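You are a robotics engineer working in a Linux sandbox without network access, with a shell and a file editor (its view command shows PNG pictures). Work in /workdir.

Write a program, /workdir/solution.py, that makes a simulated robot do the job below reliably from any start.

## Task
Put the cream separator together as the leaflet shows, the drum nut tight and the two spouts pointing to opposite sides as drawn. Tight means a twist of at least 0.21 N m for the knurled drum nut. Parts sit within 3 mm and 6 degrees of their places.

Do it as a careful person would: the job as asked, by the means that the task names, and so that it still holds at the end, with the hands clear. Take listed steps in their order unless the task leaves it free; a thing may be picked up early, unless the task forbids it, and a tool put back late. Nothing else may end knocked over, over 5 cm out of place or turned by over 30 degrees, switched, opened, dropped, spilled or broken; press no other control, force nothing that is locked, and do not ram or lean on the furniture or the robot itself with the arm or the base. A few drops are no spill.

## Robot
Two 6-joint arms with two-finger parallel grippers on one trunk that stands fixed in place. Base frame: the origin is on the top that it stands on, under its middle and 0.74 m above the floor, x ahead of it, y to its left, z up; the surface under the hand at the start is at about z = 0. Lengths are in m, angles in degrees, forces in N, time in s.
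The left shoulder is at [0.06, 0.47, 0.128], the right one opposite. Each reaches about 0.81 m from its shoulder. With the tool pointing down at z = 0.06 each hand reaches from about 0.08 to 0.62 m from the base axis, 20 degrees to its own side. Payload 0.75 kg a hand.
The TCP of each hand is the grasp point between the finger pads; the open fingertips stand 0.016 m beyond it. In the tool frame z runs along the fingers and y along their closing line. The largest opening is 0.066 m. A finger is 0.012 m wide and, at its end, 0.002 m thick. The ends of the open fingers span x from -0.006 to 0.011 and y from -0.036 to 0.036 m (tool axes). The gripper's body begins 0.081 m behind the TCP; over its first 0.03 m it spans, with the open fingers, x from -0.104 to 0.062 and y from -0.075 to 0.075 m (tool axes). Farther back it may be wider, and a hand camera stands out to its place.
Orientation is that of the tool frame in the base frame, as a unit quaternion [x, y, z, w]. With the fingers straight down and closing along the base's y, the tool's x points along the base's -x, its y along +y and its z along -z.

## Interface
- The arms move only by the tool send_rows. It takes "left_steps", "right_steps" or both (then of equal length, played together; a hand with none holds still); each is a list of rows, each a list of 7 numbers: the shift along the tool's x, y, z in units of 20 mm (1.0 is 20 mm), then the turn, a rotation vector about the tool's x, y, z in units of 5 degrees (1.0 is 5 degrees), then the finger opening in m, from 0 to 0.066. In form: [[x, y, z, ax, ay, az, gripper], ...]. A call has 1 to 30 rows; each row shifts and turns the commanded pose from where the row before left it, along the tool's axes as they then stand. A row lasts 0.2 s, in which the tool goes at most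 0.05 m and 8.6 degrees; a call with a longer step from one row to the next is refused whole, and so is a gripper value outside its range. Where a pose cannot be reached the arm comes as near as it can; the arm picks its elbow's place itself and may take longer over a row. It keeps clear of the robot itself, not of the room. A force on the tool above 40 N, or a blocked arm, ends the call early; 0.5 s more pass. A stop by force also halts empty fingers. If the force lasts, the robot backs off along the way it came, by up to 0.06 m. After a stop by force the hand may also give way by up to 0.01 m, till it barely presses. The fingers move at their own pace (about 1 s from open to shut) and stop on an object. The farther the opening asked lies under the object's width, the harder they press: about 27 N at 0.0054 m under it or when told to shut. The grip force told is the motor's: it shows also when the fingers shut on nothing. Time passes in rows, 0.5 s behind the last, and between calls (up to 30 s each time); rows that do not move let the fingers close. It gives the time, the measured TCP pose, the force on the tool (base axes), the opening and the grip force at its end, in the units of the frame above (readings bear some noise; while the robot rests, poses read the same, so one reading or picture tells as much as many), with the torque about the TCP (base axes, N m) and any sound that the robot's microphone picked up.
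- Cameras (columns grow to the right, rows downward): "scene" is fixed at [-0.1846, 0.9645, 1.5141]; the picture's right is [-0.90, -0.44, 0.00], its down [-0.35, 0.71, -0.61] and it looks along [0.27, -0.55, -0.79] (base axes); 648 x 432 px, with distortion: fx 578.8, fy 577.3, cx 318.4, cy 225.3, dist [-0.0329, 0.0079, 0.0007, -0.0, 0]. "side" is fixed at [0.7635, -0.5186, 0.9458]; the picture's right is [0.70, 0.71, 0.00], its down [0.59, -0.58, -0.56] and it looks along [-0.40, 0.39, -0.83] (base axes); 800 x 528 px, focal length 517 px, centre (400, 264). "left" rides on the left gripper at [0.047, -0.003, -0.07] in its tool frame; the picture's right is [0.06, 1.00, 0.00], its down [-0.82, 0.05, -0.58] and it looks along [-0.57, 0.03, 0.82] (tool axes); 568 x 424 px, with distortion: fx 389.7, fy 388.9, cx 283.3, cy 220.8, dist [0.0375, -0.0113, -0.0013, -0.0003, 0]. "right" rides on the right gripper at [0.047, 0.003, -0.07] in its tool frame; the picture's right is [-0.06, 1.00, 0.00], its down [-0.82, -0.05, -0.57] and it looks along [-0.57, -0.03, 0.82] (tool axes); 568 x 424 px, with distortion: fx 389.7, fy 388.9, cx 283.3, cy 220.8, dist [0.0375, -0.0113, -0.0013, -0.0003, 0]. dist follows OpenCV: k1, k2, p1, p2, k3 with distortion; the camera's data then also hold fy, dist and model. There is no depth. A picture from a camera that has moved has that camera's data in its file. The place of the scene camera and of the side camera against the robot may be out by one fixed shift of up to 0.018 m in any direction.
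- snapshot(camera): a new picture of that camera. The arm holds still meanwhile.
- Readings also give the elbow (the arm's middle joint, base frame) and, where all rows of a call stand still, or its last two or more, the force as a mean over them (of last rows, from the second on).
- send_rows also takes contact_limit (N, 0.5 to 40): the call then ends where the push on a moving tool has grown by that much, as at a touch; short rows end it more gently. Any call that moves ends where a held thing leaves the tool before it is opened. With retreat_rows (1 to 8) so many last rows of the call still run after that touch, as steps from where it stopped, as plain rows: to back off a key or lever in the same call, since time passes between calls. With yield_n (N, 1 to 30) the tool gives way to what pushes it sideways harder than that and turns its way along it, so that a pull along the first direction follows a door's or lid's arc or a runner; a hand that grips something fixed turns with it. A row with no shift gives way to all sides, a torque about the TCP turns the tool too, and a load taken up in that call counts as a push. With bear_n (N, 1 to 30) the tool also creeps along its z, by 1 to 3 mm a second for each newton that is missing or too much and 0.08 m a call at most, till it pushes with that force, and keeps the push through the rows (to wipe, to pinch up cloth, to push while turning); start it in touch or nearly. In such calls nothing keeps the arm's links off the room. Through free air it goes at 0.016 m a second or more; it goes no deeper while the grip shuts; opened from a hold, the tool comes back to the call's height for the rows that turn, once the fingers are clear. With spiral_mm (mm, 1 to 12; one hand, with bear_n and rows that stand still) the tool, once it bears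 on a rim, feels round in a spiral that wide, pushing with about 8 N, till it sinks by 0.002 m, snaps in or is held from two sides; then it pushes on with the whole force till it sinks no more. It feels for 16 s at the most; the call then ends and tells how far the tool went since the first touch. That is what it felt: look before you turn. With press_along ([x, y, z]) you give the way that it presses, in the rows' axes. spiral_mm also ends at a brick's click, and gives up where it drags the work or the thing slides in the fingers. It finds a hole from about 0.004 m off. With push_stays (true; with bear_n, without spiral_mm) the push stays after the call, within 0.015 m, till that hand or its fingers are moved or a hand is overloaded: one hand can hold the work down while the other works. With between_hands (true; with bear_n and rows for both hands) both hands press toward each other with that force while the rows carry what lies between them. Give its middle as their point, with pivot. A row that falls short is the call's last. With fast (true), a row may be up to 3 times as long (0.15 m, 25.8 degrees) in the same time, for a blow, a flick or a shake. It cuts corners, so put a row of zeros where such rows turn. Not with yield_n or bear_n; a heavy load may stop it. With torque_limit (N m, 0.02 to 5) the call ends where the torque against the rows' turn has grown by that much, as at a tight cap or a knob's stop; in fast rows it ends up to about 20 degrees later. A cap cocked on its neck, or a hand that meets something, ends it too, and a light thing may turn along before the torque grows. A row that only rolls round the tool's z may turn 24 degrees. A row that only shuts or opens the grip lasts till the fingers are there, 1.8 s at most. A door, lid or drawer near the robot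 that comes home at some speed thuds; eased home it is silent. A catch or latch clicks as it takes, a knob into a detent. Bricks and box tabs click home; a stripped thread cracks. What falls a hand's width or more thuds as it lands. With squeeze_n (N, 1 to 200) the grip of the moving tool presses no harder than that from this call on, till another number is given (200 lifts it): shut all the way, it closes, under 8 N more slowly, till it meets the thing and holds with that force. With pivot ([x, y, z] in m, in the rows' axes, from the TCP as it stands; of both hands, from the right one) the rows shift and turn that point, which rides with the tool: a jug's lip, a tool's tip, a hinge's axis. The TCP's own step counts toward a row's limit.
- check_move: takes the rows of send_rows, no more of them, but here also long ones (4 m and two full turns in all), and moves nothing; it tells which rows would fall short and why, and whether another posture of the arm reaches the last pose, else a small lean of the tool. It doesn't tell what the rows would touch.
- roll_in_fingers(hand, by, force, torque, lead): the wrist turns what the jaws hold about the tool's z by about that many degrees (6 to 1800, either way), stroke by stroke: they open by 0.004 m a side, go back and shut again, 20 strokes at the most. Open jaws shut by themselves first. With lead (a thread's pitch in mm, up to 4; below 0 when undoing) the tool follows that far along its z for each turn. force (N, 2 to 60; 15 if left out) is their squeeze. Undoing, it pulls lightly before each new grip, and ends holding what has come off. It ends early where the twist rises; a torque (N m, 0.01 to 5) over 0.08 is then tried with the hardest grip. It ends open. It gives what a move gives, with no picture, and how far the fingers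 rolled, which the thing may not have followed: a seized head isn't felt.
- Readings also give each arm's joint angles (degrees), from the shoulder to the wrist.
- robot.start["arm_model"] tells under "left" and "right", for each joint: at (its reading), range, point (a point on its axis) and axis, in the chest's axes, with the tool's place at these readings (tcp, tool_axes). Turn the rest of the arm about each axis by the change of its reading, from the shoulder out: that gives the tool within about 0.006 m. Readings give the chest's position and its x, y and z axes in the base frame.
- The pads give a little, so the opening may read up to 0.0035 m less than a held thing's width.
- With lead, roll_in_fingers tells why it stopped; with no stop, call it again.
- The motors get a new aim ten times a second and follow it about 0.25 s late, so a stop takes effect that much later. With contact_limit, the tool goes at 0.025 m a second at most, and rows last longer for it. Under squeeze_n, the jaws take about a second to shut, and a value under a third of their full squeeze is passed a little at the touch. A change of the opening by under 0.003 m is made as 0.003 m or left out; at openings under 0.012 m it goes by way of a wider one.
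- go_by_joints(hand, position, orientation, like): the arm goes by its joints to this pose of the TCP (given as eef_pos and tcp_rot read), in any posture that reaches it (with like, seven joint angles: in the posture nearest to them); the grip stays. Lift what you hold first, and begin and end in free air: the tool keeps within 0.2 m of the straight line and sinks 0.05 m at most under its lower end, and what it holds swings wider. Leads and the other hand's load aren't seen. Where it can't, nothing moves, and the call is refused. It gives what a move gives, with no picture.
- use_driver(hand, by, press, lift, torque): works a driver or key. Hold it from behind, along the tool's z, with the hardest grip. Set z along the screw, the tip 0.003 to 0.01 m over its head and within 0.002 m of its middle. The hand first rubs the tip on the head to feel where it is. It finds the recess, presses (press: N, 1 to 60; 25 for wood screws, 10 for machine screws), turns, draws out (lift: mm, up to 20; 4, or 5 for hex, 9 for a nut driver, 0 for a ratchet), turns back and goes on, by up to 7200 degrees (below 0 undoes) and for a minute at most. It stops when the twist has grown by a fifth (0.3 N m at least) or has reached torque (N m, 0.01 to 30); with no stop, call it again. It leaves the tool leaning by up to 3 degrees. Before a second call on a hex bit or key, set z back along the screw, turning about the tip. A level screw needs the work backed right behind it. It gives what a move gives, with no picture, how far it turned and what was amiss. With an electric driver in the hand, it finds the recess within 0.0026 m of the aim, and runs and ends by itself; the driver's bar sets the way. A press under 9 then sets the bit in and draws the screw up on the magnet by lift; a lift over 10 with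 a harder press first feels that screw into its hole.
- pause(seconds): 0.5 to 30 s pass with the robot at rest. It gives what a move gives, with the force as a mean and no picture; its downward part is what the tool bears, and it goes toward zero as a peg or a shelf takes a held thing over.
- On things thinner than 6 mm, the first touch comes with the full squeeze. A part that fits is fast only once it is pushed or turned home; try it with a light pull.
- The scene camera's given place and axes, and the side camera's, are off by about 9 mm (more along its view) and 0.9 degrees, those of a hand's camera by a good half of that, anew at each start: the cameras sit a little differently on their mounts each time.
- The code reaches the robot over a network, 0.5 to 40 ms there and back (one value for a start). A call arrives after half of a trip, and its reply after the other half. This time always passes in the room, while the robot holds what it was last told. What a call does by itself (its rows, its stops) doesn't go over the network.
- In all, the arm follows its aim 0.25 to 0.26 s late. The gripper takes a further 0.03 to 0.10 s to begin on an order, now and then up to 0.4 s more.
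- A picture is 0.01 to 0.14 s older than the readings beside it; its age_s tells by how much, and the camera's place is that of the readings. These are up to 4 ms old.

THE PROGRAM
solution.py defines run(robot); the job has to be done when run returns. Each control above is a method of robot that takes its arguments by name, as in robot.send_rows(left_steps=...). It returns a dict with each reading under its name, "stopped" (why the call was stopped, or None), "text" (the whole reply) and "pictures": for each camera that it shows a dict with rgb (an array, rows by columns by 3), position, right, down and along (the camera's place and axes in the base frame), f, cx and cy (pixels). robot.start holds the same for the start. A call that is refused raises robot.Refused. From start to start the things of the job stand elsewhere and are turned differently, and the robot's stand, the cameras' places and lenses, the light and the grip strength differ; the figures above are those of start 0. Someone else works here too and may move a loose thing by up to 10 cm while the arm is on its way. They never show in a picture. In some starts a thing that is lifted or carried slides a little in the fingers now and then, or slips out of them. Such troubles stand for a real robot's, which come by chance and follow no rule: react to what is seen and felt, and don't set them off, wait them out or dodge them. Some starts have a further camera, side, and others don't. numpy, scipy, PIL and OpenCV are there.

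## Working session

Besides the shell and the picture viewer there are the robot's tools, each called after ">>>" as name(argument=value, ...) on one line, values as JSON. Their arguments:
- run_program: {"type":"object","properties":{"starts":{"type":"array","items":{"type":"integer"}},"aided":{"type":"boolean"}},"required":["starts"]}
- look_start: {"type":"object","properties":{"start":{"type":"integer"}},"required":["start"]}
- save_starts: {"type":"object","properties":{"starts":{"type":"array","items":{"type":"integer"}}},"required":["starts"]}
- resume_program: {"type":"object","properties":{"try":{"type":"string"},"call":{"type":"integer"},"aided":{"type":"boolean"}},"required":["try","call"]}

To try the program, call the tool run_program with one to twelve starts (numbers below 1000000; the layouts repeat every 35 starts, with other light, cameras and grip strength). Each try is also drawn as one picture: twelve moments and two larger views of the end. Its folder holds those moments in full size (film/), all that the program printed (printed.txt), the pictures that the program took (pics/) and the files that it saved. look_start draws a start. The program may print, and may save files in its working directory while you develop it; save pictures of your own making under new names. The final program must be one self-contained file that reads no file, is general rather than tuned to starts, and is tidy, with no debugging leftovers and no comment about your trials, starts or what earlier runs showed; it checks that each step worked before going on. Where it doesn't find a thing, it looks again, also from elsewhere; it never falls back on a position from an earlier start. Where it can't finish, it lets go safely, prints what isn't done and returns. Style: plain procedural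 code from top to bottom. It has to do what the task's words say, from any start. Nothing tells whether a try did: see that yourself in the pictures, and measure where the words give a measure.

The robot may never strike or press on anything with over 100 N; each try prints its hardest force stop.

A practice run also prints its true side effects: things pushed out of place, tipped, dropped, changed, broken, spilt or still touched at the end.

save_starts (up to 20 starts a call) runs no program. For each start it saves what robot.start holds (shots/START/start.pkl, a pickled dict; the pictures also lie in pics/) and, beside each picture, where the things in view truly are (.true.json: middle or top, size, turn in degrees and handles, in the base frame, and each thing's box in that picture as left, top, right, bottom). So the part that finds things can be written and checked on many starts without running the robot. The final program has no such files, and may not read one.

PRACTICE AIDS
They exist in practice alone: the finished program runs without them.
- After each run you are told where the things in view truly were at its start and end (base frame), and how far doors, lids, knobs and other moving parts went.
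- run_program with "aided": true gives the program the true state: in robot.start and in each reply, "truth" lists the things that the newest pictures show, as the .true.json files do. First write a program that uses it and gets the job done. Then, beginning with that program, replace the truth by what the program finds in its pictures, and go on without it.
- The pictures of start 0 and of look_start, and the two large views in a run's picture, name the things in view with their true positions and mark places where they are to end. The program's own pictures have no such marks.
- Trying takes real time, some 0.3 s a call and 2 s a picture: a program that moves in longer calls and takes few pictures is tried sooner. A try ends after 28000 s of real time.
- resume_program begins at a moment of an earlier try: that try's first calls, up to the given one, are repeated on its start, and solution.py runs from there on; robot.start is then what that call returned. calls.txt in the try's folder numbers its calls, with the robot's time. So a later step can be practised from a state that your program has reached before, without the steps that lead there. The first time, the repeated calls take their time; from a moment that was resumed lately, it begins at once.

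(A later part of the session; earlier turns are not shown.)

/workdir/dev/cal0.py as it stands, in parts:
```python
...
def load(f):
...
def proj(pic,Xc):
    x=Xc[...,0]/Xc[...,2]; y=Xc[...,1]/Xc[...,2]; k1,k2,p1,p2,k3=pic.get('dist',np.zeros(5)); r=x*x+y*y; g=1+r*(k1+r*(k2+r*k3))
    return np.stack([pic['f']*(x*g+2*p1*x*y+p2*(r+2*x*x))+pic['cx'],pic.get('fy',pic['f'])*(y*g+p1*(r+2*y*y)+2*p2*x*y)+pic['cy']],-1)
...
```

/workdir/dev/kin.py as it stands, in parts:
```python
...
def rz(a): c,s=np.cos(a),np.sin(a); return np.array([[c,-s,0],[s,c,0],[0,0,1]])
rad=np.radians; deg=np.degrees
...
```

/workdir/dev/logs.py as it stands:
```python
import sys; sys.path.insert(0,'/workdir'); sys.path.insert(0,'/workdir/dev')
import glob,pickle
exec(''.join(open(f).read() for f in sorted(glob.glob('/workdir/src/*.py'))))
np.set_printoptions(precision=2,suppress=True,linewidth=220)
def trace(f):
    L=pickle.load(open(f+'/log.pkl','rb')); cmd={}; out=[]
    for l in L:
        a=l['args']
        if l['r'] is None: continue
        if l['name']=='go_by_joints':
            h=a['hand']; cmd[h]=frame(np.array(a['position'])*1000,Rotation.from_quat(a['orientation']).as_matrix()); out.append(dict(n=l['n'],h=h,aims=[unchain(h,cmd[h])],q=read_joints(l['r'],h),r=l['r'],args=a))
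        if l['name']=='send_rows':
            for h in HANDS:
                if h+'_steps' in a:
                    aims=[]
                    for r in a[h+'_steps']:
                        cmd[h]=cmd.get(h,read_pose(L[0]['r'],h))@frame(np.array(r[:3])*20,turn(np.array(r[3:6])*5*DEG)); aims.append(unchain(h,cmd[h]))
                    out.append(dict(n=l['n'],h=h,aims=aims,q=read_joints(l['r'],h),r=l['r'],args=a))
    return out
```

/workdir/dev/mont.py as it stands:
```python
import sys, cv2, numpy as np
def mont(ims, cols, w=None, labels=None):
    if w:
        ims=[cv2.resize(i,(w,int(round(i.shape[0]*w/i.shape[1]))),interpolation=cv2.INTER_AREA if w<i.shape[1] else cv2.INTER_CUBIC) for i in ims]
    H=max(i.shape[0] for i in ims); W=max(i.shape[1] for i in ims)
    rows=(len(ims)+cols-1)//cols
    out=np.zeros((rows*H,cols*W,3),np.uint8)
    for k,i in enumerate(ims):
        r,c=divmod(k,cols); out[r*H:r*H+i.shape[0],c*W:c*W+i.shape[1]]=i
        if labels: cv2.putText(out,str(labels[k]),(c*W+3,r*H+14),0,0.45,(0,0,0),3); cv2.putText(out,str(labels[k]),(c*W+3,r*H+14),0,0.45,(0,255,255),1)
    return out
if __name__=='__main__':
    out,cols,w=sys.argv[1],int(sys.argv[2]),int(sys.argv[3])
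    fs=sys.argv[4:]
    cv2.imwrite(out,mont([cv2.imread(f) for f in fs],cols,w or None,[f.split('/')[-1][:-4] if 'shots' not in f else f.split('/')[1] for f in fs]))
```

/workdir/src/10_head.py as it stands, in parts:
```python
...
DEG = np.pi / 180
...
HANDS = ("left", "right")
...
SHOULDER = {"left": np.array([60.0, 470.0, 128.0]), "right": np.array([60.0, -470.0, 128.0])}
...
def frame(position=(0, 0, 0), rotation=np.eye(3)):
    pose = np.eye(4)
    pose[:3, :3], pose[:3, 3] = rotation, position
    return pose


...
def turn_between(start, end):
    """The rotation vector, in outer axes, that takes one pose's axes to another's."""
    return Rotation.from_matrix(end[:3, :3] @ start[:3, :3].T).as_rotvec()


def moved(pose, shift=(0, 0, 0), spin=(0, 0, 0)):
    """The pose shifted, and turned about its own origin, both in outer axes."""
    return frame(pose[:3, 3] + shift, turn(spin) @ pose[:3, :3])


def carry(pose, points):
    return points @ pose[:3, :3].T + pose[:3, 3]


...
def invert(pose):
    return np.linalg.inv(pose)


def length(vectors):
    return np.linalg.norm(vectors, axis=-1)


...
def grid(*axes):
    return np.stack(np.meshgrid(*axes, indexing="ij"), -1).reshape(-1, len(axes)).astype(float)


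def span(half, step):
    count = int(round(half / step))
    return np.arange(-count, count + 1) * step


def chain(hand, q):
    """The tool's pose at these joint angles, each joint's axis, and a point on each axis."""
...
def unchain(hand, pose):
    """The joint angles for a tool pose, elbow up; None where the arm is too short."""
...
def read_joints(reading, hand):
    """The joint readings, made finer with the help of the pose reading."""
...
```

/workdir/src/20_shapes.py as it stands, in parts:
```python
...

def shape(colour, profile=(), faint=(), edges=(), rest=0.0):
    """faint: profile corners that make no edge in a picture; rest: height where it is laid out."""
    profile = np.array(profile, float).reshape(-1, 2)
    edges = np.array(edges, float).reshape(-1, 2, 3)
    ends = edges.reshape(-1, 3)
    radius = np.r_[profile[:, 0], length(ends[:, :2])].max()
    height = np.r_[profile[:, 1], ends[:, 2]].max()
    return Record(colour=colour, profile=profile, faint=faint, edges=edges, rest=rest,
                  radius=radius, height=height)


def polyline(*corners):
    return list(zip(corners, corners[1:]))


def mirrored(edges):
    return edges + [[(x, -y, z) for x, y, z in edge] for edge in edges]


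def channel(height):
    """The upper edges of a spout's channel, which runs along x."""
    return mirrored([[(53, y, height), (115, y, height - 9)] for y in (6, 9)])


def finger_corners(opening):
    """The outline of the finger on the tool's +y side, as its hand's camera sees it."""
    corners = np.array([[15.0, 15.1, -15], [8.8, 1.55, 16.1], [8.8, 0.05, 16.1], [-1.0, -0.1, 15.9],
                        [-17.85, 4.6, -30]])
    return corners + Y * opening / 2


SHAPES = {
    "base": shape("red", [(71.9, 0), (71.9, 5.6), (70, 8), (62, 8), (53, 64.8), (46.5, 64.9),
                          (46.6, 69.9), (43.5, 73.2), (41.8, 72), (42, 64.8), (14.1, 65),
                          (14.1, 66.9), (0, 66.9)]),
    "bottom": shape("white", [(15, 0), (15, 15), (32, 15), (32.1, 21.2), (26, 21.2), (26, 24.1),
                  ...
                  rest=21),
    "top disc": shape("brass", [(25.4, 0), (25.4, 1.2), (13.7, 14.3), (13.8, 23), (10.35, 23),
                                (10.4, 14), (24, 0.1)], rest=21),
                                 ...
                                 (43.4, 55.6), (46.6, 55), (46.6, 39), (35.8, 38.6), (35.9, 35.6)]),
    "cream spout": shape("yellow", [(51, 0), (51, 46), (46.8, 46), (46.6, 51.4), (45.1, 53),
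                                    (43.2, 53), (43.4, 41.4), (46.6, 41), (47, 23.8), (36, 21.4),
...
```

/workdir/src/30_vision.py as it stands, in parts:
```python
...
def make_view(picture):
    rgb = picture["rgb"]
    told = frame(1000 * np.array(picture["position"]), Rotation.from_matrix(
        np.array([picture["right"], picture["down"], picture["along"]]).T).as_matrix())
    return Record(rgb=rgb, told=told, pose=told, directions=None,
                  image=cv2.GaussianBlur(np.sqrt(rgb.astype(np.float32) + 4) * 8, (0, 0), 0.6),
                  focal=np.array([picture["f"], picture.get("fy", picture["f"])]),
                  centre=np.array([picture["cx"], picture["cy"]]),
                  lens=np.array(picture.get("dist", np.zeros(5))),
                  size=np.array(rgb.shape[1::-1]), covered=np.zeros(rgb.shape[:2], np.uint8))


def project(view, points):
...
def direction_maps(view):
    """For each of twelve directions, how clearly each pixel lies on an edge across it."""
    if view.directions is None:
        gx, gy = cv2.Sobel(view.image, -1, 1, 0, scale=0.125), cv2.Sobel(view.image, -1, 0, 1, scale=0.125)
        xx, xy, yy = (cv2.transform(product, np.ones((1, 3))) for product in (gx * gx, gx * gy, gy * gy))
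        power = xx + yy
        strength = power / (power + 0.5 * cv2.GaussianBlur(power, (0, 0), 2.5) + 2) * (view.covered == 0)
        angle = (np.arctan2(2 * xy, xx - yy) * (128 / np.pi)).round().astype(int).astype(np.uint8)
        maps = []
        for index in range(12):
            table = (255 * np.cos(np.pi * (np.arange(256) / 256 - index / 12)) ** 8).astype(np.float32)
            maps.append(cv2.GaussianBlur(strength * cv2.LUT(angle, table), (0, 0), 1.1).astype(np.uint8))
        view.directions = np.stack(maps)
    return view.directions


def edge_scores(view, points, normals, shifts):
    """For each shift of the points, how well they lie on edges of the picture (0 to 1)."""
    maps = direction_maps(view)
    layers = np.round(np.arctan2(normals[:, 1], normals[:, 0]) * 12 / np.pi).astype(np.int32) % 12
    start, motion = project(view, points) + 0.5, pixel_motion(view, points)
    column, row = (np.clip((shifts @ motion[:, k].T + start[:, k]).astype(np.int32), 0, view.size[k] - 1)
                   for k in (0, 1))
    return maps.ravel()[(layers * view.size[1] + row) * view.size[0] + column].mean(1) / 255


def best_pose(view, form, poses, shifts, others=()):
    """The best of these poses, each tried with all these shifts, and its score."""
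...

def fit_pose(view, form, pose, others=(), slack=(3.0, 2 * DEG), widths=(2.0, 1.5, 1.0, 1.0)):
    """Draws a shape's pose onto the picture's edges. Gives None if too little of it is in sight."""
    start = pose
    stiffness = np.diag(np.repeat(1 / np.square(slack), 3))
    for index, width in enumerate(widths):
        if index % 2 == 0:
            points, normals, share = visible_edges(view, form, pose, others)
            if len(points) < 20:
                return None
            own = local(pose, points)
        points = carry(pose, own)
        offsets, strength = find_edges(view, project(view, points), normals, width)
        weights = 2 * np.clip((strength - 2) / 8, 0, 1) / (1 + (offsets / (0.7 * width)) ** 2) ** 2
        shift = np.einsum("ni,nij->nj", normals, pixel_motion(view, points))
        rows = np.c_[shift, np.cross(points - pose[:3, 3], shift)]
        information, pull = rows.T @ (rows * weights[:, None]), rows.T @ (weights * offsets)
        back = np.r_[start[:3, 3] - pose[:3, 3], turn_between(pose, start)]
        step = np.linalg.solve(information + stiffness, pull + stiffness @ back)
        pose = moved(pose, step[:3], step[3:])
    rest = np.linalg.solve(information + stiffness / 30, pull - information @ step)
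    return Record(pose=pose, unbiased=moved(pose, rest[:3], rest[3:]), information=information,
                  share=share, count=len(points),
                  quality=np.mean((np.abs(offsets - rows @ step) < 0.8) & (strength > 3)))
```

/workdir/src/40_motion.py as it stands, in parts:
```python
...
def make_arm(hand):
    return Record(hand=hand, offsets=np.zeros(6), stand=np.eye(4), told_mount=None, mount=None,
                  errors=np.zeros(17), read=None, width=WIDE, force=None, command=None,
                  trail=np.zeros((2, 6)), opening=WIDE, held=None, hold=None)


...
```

View /workdir/dev/v/a.png

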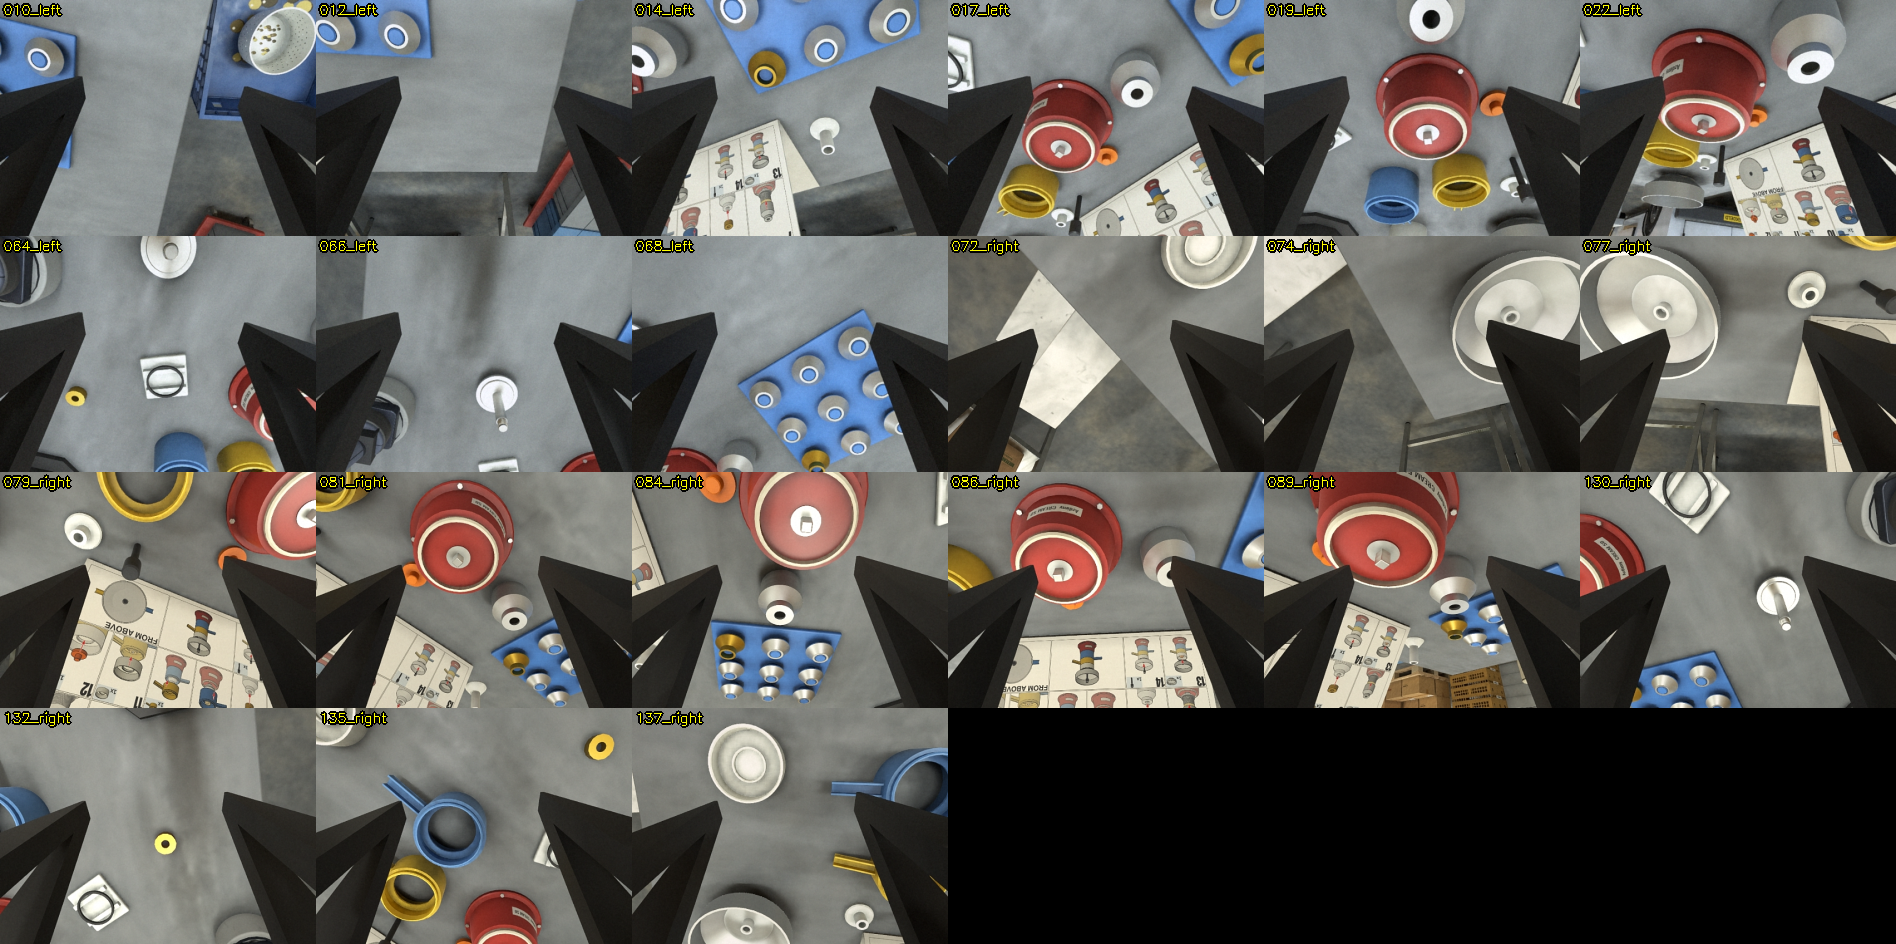

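```bash
cd /workdir && cat runs/008_start18/pics/010_left.json; python - <<'E'
import pickle
L=pickle.load(open('runs/008_start18/log.pkl','rb'))
print(L[10]); print(L[0]['r'].keys()); print(L[0]['r']['pictures'].keys())
L=pickle.load(open('runs/006_start0/log.pkl','rb'))
print(len(L), L[1].keys() if isinstance(L[1],dict) else type(L[1]))
E
sed -n 1,22p dev/cal0.py; cat runs/006_start0/calls.txt | head -5; python dev/rect.py >/dev/null
```

```text
{"position": [0.2842, 0.4869, 0.3274], "right": [-0.1432, 0.9897, 0.0089], "down": [0.8954, 0.1258, 0.4271], "along": [0.4215, 0.0692, -0.9041], "f": 389.7, "cx": 283.3, "cy": 220.8, "fy": 388.9, "dist": [0.0375, -0.0113, -0.0013, -0.0003, 0], "model": "radial", "age_s": 0.084}{'n': 10, 'name': 'snapshot', 'args': {'camera': 'left'}, 'r': {'stopped': None, 'text': 'taken', 'taken': '', 'pictures': {'left': {'position': array([0.45  , 0.4307, 0.3103]), 'right': array([0.0291, 0.9996, 0.0033]), 'down': array([ 0.8179, -0.0258,  0.5748]), 'along': array([ 0.5746, -0.0139, -0.8183]), 'f': 389.7, 'cx': 283.3, 'cy': 220.8, 'fy': 388.9, 'dist': array([ 0.0375, -0.0113, -0.0013, -0.0003,  0.    ]), 'model': 'radial', 'age_s': 0.091}}}}
dict_keys(['stopped', 'text', 't', 'left_eef_pos', 'left_tcp_rot', 'left_force', 'left_moment', 'left_gripper_width', 'left_grip_force', 'left_joint angles', 'left_elbow', 'right_eef_pos', 'right_tcp_rot', 'right_force', 'right_moment', 'right_gripper_width', 'right_grip_force', 'right_joint angles', 'right_elbow', 'chest position', 'chest axes', 'pictures', 'arm_model'])
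dict_keys(['scene', 'right', 'left', 'side'])
115 dict_keys(['kind', 'h', 'p', 'R', 'tag', 'r'])
import sys; sys.path.insert(0,'dev')
from kin import *
from scipy.optimize import least_squares
np.set_printoptions(precision=2,suppress=True,linewidth=200)
P=dict(bottom=(.163,-.176,.1),seal=(.247,.019,.018),dist=(.261,-.11,.054),d1=(.377,.397,.036),d2=(.363,.318,.036),d3=(.35,.239,.036),d4=(.456,.383,.036),d5=(.442,.304,.036),d6=(.428,.225,.036),d7=(.535,.369,.036),d8=(.521,.29,.036),brass=(.507,.212,.044),hood=(.349,.114,.062),skim=(.407+.0325*np.cos(rad(85)),-.233+.0325*np.sin(rad(85)),.067),cream=(.265+.0325*np.cos(rad(92)),-.467+.0325*np.sin(rad(92)),.053),chamber=(.078,-.301,.038))
U=dict(base=(.375,-.035,.09),float=(.53,0,.02),tap=(.52,-.125,.07),nut=(.22,-.1,.012),white=(.55,-.3,.02),bowl=(.55,-.5,.03),skim=P['skim'],cream=P['cream'],chamber=P['chamber'],bottom=P['bottom'])
txt='''0 base 307 176 float 351 107 seal 93 328 brass 228 15 d6 160 52 d5 132 15
1 base 811 184 hood 603 271 dist 968 410 float 765 146 tap 918 89
2 bottom 1414 196 nut 1413 165 dist 1495 122 seal 1413 73
3 bottom 254 617 dist 224 568 nut 180 642 base 194 462 skim 347 491 white 393 469
4 bottom 856 637 nut 848 538 dist 956 492
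5 seal 1419 660 hood 1481 478 d3 1412 433
6 seal 259 1082 hood 180 934 base 353 898 nut 417 1186 dist 470 1069 brass 160 868
7 dist 850 1065 nut 754 1125 seal 748 987 base 944 862
8 dist 1395 1060 nut 1351 1176 bottom 1520 1178 skim 1516 934 base 1315 910 tap 1434 855 white 1540 899
9 dist 285 1499 nut 176 1547 seal 155 1362
10 skim 812 1463 tap 803 1290 white 958 1371
11 skim 1350 1482 white 1359 1392
12 skim 245 198 white 422 44
13 cream 815 242
14 cream 1372 254
15 cream 243 669
1 1.4 s send_rows
2 3.5 s send_rows
3 3.5 s snapshot
4 5.6 s send_rows
5 5.6 s snapshot
```

View /workdir/dev/v/b.png

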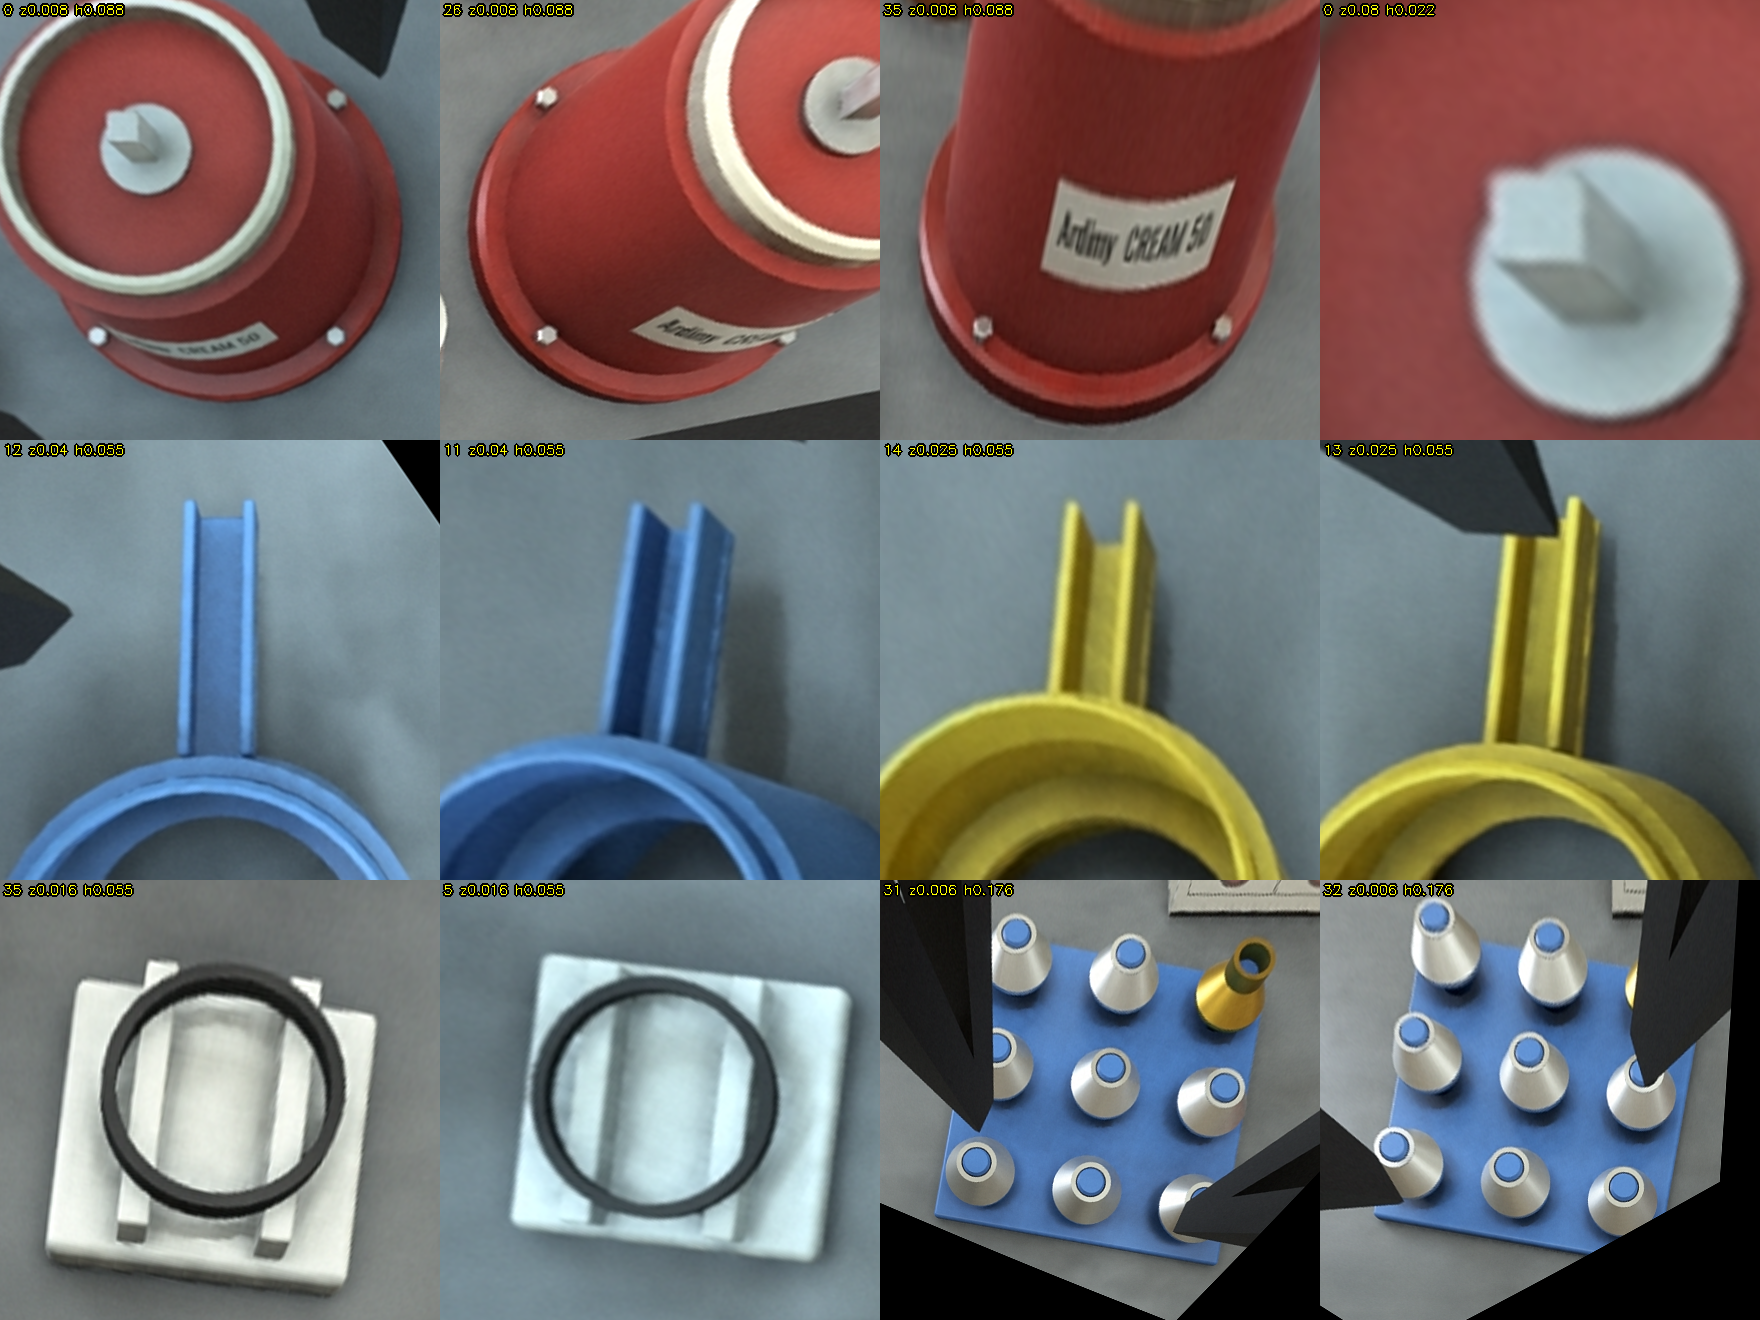

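```bash
cd /workdir && cat > dev/leaf.py <<'E'
import sys; sys.path.insert(0,'dev')
from cal0 import *
from mont import mont
G,OBJ,PROF=pickle.load(open('dev/geo.pkl','rb')); S=load('runs/006_start0/log.pkl')
def rect(i,o,u,v,n=(600,420)):
    a,b=np.meshgrid(np.arange(n[0]),np.arange(n[1])[::-1]); P=(np.array(o)+a[...,None]*np.array(u)+b[...,None]*np.array(v))/1000
    d=(P-G[i]['C'])@G[i]['Q']; uv=proj(S[i]['pic'],d).astype(np.float32); uv[d[...,2]<.05]=-9; return cv2.remap(S[i]['pic']['rgb'][:,:,::-1],uv,None,cv2.INTER_LINEAR)
I=[1,22,21,27,30,37]
if len(sys.argv)==1: ims=[rect(i,[450,300,2],[0,-1,0],[1,0,0],(600,300)) for i in I]
else:
    x0,yaw,lean=map(float,sys.argv[1:]); R=rz(rad(yaw)); ims=[rect(i,np.array([x0,0,2])+R@[0,300,0]-20*R@[np.sin(rad(lean)),0,np.cos(rad(lean))],R@[0,-1,0],R@[np.sin(rad(lean)),0,np.cos(rad(lean))],(600,360)) for i in I]
cv2.imwrite('dev/v/b.png',mont(ims,3,None,I))
E
python dev/leaf.py
```

```text
(no output)
```

View /workdir/dev/v/b.png

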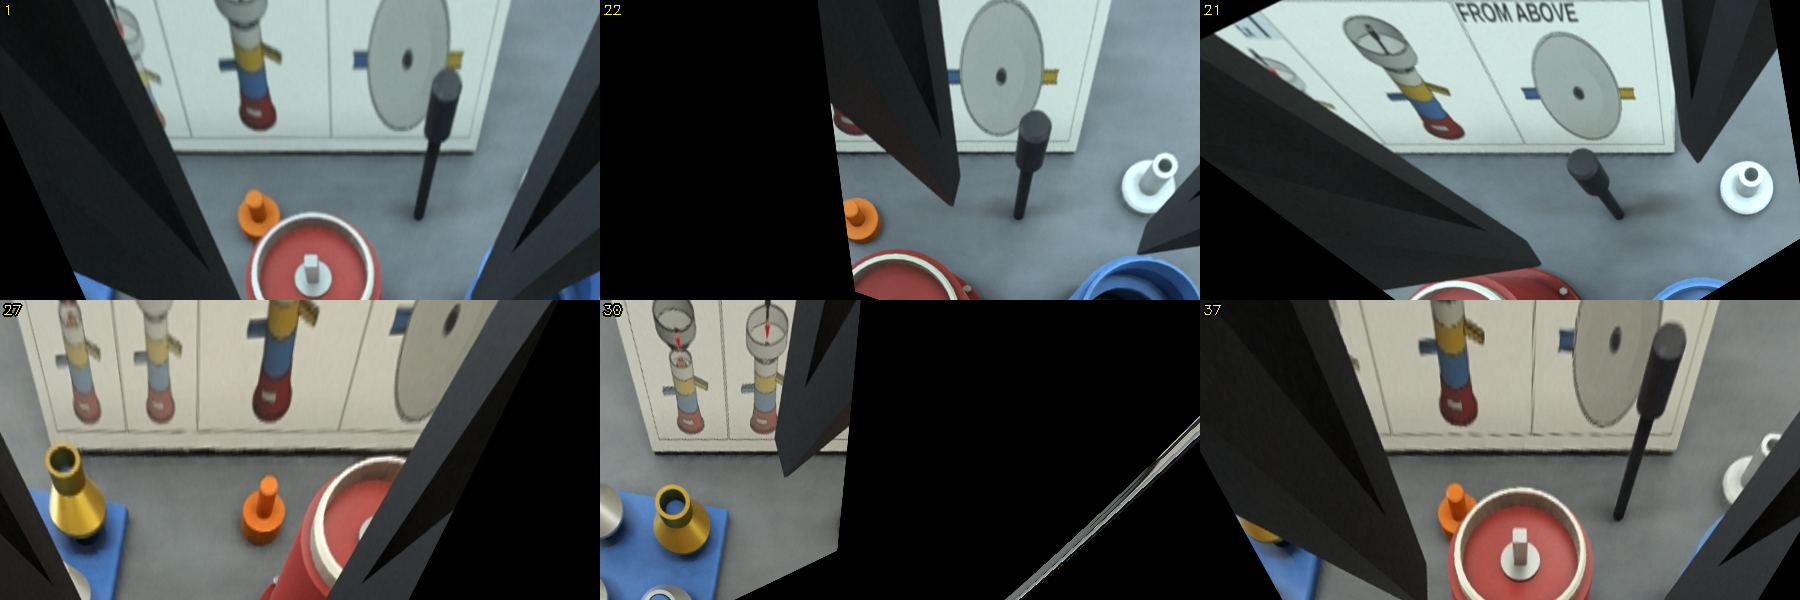

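```bash
cd /workdir && python dev/leaf.py 599 0 28 && cp dev/v/b.png dev/v/a.png && python - <<'E'
import sys; sys.path.insert(0,'dev')
import json,numpy as np
from scipy.optimize import least_squares
j=json.load(open('start0/pics/000_side.json')); C=np.array(j['position'])*1000; Q=np.array([j['right'],j['down'],j['along']]).T
def pr(P): d=(np.array(P)-C)@Q; return d[:2]/d[2]*j['f']+[j['cx'],j['cy']]
print(pr([598,-174,0]),pr([410,-20,80]))
for lean in(20,25,30,35): print(lean,[pr([598+300*np.sin(np.radians(lean)),y,300*np.cos(np.radians(lean))]).round() for y in(-174,246)])
for x in (720,740,760): print(pr([x,-174,0]))
E
```

```text
[468.49355767 385.77828828] [453.42869418 257.34987406]
20 [array([547., 362.]), array([697., 200.])]
25 [array([560., 377.]), array([708., 211.])]
30 [array([572., 392.]), array([717., 224.])]
35 [array([582., 406.]), array([725., 236.])]
[519.24593204 432.04608615]
[528.0751814  440.09516621]
[537.05796553 448.28421443]
```

View /workdir/dev/v/a.png

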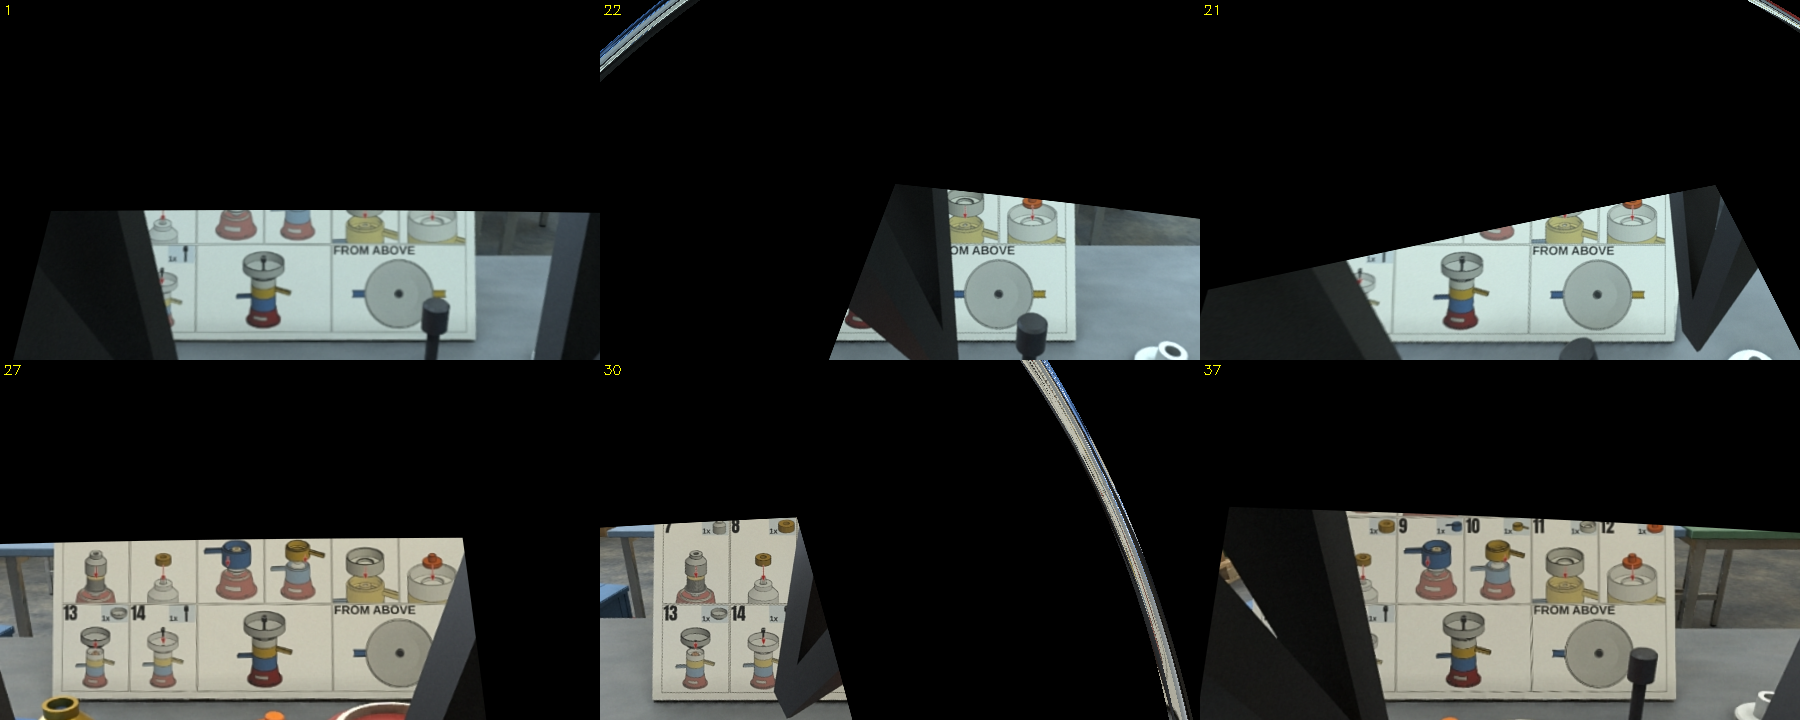

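```bash
cd /workdir && python - <<'E'
s=open('src/20_shapes.py').read()
a=s.index('def shape('); b=s.index('SHAPES = {')
s=s[:a]+'''def shape(colour, profile=(), faint=(), edges=(), rest=0.0):
    """faint: profile corners that make no edge in a picture; rest: height where it is laid out."""
    profile = np.array(profile, float).reshape(-1, 2)
    radius, height = profile.max(0, initial=0)
    return Record(colour=colour, profile=profile, faint=faint, rest=rest, radius=radius, height=height,
                  edges=np.array(edges, float).reshape(-1, 2, 3))


def polyline(*corners):
    return list(zip(corners, corners[1:]))


def mirrored(edges):
    return edges + [[(x, -y, z) for x, y, z in edge] for edge in edges]


def arc(radius, height, start, end, centre=(0, 0)):
    angles = np.linspace(start, end, 7) * DEG
    return polyline(*[(centre[0] + radius * np.cos(a), centre[1] + radius * np.sin(a), height)
                      for a in angles])


def channel(root, tip):
    """The upper edges of a spout's channel, which runs along x."""
    return mirrored([[(53, y, root), (115, y, tip)] for y in (6.3, 9)])


def finger_corners(opening):
    """The outline of the finger on the tool's +y side, as its hand's camera sees it."""
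    corners = np.array([[15.0, 15.1, -15], [8.8, 1.55, 16.1], [8.8, 0.05, 16.1], [-1.0, -0.1, 15.9],
                        [-17.85, 4.6, -30]])
    return corners + Y * opening / 2


'''+s[b:]
open('src/20_shapes.py','w').write(s)
E
cat > src/50_model.py <<'E'


# ---------------------------------------------------------------------------------------------
# Calibrating the arms on what their cameras see

ERROR_SIZES = np.r_[[3 * DEG] * 6, [4.0] * 3, [0.4 * DEG] * 2, [0.3] * 3, [0.2 * DEG] * 3]
PLAY = np.array([0.06, 0.06, 0.08, 0.1, 0.1, 0.1]) * DEG      # what a joint differs from view to view


def find_mount(arm, picture, reading):
    """Measures where the hand's camera sits, from the open fingers in its picture."""
    view = make_view(picture)
    arm.told_mount = view.pose = invert(chain(arm.hand, read_joints(reading, arm.hand))[0]) @ view.told
    fingers = shape("black", edges=mirrored(polyline(*finger_corners(arm.width))))
    pose = np.eye(4)
    for half, step in ((18, 1.2), (3, 0.4), (1.5, 0.25)):
        pose, _ = best_pose(view, fingers, [pose], grid(*[span(half, step)] * 3))
    fit = fit_pose(view, fingers, pose, slack=spread(5.0, 0.4 * DEG), widths=(2, 2, 1.5, 1, 1, 1))
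    arm.seen_mount = arm.mount = invert(fit.pose) @ arm.told_mount
    return fit.quality


def finger_cover(view, arm):
    """The pixels that the hand's own fingers cover."""
    bare = Record(**{**vars(view), "pose": arm.mount})
    corners = finger_corners(arm.width)
    flare = corners[0] + [[0, 60, -25], [0, 60, 0]]
    root = corners[-1] + np.array([[-9, 2.5, -24], [0, 60, -24]])
    cover = np.zeros(view.rgb.shape[:2], np.uint8)
    for side in (1, -1):
        pixels = project(bare, np.vstack([flare, corners, root]) * [1, side, 1])
        cv2.fillPoly(cover, [pixels.round().astype(np.int32)], 1)
    return cv2.dilate(cover, cv2.getStructuringElement(cv2.MORPH_ELLIPSE, (9, 9)))


def hand_view(arm, picture):
    view = make_view(picture)
    view.arm, view.q = arm, unchain(arm.hand, view.told @ invert(arm.told_mount))
    view.play, view.sightings = np.zeros(6), []
    view.pose, view.covered = camera_pose(view)[0], finger_cover(view, arm)
    return view


def camera_pose(view):
    """Where the camera was by the calibration, and its twist for each of the arm's errors."""
    arm = view.arm
    tool, axes, points = chain(arm.hand, view.q + arm.errors[:6] + view.play)
    tool = arm.stand @ tool
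    camera = tool @ arm.mount
    turns = np.vstack([axes @ arm.stand[:3, :3].T, X, Y, tool[:3, :3].T])
    pivots = np.vstack([carry(arm.stand, points), [SHOULDER[arm.hand]] * 2, [camera[:3, 3]] * 3])
    twists = np.zeros((17, 6))
    twists[np.r_[:6, 9:11, 14:17]] = np.c_[np.cross(pivots, turns), turns]
    twists[6:9, :3], twists[11:14, :3] = np.eye(3), tool[:3, :3].T
    return camera, twists


def add_sighting(view, thing, fit):
    """Keeps a fit as a measurement in the camera's axes, no surer than shapes are known."""
    ray = fit.pose[:3, 3] - view.pose[:3, 3]
    floor = spread(0.1 + 0.0004 * length(ray), 0.25 * DEG)
    floor[:3, :3] += np.outer(ray, ray) * 0.004 ** 2
    weight = np.linalg.solve(np.eye(6) + fit.information @ floor, fit.information)
    axes = np.kron(np.eye(2), view.pose[:3, :3])
    view.sightings.append(Record(thing=thing, pose=invert(view.pose) @ fit.unbiased,
                                 weight=axes.T @ weight @ axes, trust=1.0))


def calibrate(w, rounds=2):
    """Adjusts the arms' errors and the places of the things that were seen standing."""
    views = [view for view in w.views if view.sightings]
    things = list({id(s.thing): s.thing for view in views for s in view.sightings}.values())
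    column = {id(thing): 34 + 2 * index for index, thing in enumerate(things)}
    size = 34 + 2 * len(things)
    prior = np.r_[ERROR_SIZES, ERROR_SIZES, [300.0] * (size - 34)] ** -2
    for _ in range(rounds):
        matrix, pull, plays = np.diag(prior), np.zeros(size), []
        pull[:34] = -prior[:34] * np.r_[w.arms["left"].errors, w.arms["right"].errors]
        for view in views:
            view.pose, twists = camera_pose(view)
            axes = np.kron(np.eye(2), view.pose[:3, :3])
            used = np.r_[17 * HANDS.index(view.arm.hand) + np.arange(17),
                         [column[id(s.thing)] + k for s in view.sightings for k in (0, 1)]]
            block, force = np.zeros((len(used),) * 2), np.zeros(len(used))
            for index, sighting in enumerate(view.sightings):
                pose = view.pose @ sighting.pose
                gap = np.r_[sighting.thing.pose[:3, 3] - pose[:3, 3], pose[1, 2], -pose[0, 2], 0]
                rows = np.zeros((len(used), 6))
                rows[:17] = twists
                rows[:17, :3] += np.cross(twists[:, 3:], pose[:3, 3])
                rows[17 + 2 * index:19 + 2 * index, :2] = -np.eye(2)
                weight = axes @ sighting.weight @ axes.T
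                if view.adjusted:
                    sighting.trust = 1 / (1 + gap @ weight @ gap / 16)
                weighted = rows @ weight * sighting.trust
                block, force = block + weighted @ rows.T, force + weighted @ gap
            play = np.linalg.solve(block[:6, :6] + np.diag(PLAY ** -2),
                                   np.c_[force[:6] - view.play / PLAY ** 2, block[:6]])
            matrix[np.ix_(used, used)] += block - block[:, :6] @ play[:, 1:]
            pull[used] += force - block[:, :6] @ play[:, 0]
            plays.append((used, play))
        spreads = np.linalg.inv(matrix)
        step = spreads @ pull
        for view, (used, play) in zip(views, plays):
            view.play, view.adjusted = view.play + play[:, 0] - play[:, 1:] @ step[used], True
        for thing in things:
            thing.pose[:2, 3] += step[column[id(thing)]:][:2]
        for index, arm in enumerate(w.arms.values()):
            own = slice(17 * index, 17 * index + 17)
            errors = arm.errors = arm.errors + step[own]
            shoulder = frame(SHOULDER[arm.hand])
            arm.stand = moved(shoulder, errors[6:9], np.r_[errors[9:11], 0]) @ invert(shoulder)
            arm.mount = moved(arm.seen_mount, errors[11:14], errors[14:17])
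    w.spreads, w.columns = spreads, column
    for view in w.views:
        view.pose = camera_pose(view)[0]
        view.arm.offsets = view.arm.errors[:6] + view.play


def doubt(w, view, thing):
    """How far a thing may be from where a view should show it, by what the calibration knows."""
    twists = camera_pose(view)[1]
    rows = np.zeros((len(w.spreads), 3))
    rows[17 * HANDS.index(view.arm.hand):][:17] = twists[:, :3] + np.cross(twists[:, 3:], thing.pose[:3, 3])
    if id(thing) in w.columns:
        rows[w.columns[id(thing)]:][:2, :2] = -np.eye(2)
    return 2 + 2.5 * np.sqrt(np.linalg.eigvalsh(rows.T @ w.spreads @ rows).max())
E
python - <<'E'
s=open('/workdir/src/30_vision.py').read()
s=s.replace('''def fit_pose(view, form, pose, others=(), slack=(3.0, 2 * DEG), widths=(2.0, 1.5, 1.0, 1.0)):
    """Draws a shape's pose onto the picture's edges. Gives None if too little of it is in sight."""
    start = pose
    stiffness = np.diag(np.repeat(1 / np.square(slack), 3))
''','''def spread(shift, spin):
    """The covariance of a pose that is unsure by so much along and about each axis."""
    return np.diag(np.r_[np.ones(3) * shift, np.ones(3) * spin] ** 2)


def fit_pose(view, form, pose, others=(), slack=spread(3.0, 2 * DEG), widths=(2.0, 1.5, 1.0, 1.0),
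             expected=None):
    """Draws a shape's pose onto the picture's edges, held near the expected pose by its slack.
    Gives None if too little of it is in sight."""
    start = pose if expected is None else expected
    stiffness = np.linalg.inv(slack)
''')
s=s.replace('''                  share=share, count=len(points),
''','''                  share=share, pixels=project(view, carry(pose, own)), normals=normals,
''')
s=s.replace("directions=None,","directions=None, colours=None, adjusted=False,")
s=s.replace('''        view.directions = np.stack(maps)
''','''        view.directions = np.stack(maps)
        view.directions[:, [0, -1]] = view.directions[:, :, [0, -1]] = 0
''')
s=s.replace('''def edge_scores(''','''def colour_maps(view):
    """Which pixels have each of the parts' colours, against the grey of the table."""
    if view.colours is None:
        rgb = cv2.GaussianBlur(view.rgb, (0, 0), 0.8) + np.float32(6)
        sample = rgb[::6, ::6][view.covered[::6, ::6] == 0]
        tint = sample.max(1) / sample.min(1)
        grey = np.median(sample[tint < max(1.35, np.quantile(tint, 0.2))], axis=0)
        r, g, b = cv2.split(rgb / grey)
        view.colours = {"red": (r > 1.45 * g) & (g < 1.3 * b), "orange": (r > 1.3 * g) & (g > 1.2 * b),
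                        "yellow": (g > 1.25 * b) & (r > 0.9 * g) & (r < 1.55 * g), "blue": b > 1.3 * r}
        plain = ~np.any(list(view.colours.values()), axis=0)
        view.colours.update(black=plain & (g < 0.7), white=plain & (g > 0.5))
    return view.colours


def colour_share(view, form, fit):
    """The share of a fit's edges that have the shape's colour on one side at least."""
    sides = [np.clip(fit.pixels + k * fit.normals + 0.5, 0, view.size - 1).astype(int) for k in (-2, 2)]
    mask = colour_maps(view)[form.colour]
    return np.mean(np.any([mask[side[:, 1], side[:, 0]] for side in sides], axis=0))


def edge_scores(''')
open('/workdir/src/30_vision.py','w').write(s)
s=open('/workdir/src/20_shapes.py').read().replace('shape("brass"','shape("yellow"'); open('/workdir/src/20_shapes.py','w').write(s)
s=open('/workdir/src/40_motion.py').read().replace('told_mount=None, mount=None,','told_mount=None, seen_mount=None, mount=None,'); open('/workdir/src/40_motion.py','w').write(s)
E
cat >> dev/logs.py <<'E'
import json,os,time
from mont import mont
def picture(f):
    j=json.load(open(f[:-4]+'.json')); j['rgb']=cv2.imread(f)[:,:,::-1].copy(); return j
def draw(view,fits=(),scale=1,mask=True):
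    im=cv2.resize(view.rgb[:,:,::-1],None,fx=scale,fy=scale,interpolation=cv2.INTER_CUBIC)
    if mask:
        cs,_=cv2.findContours(view.covered,cv2.RETR_LIST,cv2.CHAIN_APPROX_NONE); cv2.polylines(im,[(c*scale).astype(np.int32) for c in cs],True,(255,0,255))
    for f in fits:
        px,label=f[0],f[1]; col=f[2] if len(f)>2 else (0,255,0)
        for p in px:
            u=((p+.5)*scale).astype(int)
            if 0<=u[0]<im.shape[1] and 0<=u[1]<im.shape[0]: im[u[1],u[0]]=col
        if len(px) and label: u=tuple((px.mean(0)*scale).astype(int).tolist()); cv2.putText(im,label,(u[0]-30,u[1]),0,.45,(0,0,0),3); cv2.putText(im,label,(u[0]-30,u[1]),0,.45,(0,255,255),1)
    return im
E
cat > dev/t3.py <<'E'
from logs import *
ims=[];Q=[];M=[]
for k in range(35):
    r=pickle.load(open(f'shots/{k}/start.pkl','rb'))
    for h in HANDS:
        arm=make_arm(h); t=time.time(); q=find_mount(arm,r['pictures'][h],r); Q.append(q); d=arm.mount@invert(arm.told_mount); M.append(np.r_[arm.mount[:3,3]-arm.told_mount[:3,3],turn_between(arm.told_mount,arm.mount)/DEG,arm.told_mount[:3,3]])
        if k<3: ims.append(draw(hand_view(arm,r['pictures'][h])))
print(np.sort(Q),time.time()-t); M=np.array(M); print(M[::2].mean(0),M[::2].std(0),M[1::2].mean(0),M[1::2].std(0))
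r=pickle.load(open('shots/0/start.pkl','rb')); arm=make_arm('left'); find_mount(arm,r['pictures']['left'],r)
L=[l for l in pickle.load(open('runs/006_start0/log.pkl','rb'))]
for n,g in((127,44),(129,28),(131,12)):
    arm.width=[1000*l['r']['left_gripper_width'] for l in L if 'r' in l and l['r'].get('left_gripper_width',1)<.06][0] if 0 else g
    ims.append(draw(hand_view(arm,picture(f'runs/006_start0/pics/{n}_left.png'))))
print([round(1000*l['r']['left_gripper_width'],1) for l in L[-16:] if 'left_gripper_width' in l.get('r',{})])
cv2.imwrite('dev/v/a.png',mont(ims,3))
E
python dev/t3.py
```

```text
[0.63 0.67 0.8  0.97 0.97 0.97 0.98 0.98 0.98 0.98 0.98 0.98 0.99 0.99 0.99 0.99 0.99 0.99 0.99 0.99 0.99 0.99 0.99 0.99 0.99 0.99 0.99 0.99 0.99 0.99 0.99 1.   1.   1.   1.   1.   1.   1.   1.   1.   1.   1.   1.
 1.   1.   1.   1.   1.   1.   1.   1.   1.   1.   1.   1.   1.   1.   1.   1.   1.   1.   1.   1.   1.   1.   1.   1.   1.   1.   1.  ] 0.04145956039428711
[ -0.85  -1.31   0.29  -0.25   0.05  -0.14  47.52  -2.73 -70.46] [3.68 3.34 4.65 0.32 0.28 0.29 0.44 0.37 0.25] [ -0.11  -0.51   0.88   0.22   0.15   0.1   47.54   2.83 -70.21] [5.04 3.32 5.31 0.31 0.29 0.32 0.37 0.33 0.18]
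[66.0, 66.0, 66.0, 66.0, 50.0, 30.0, 15.0, 0.0]
```

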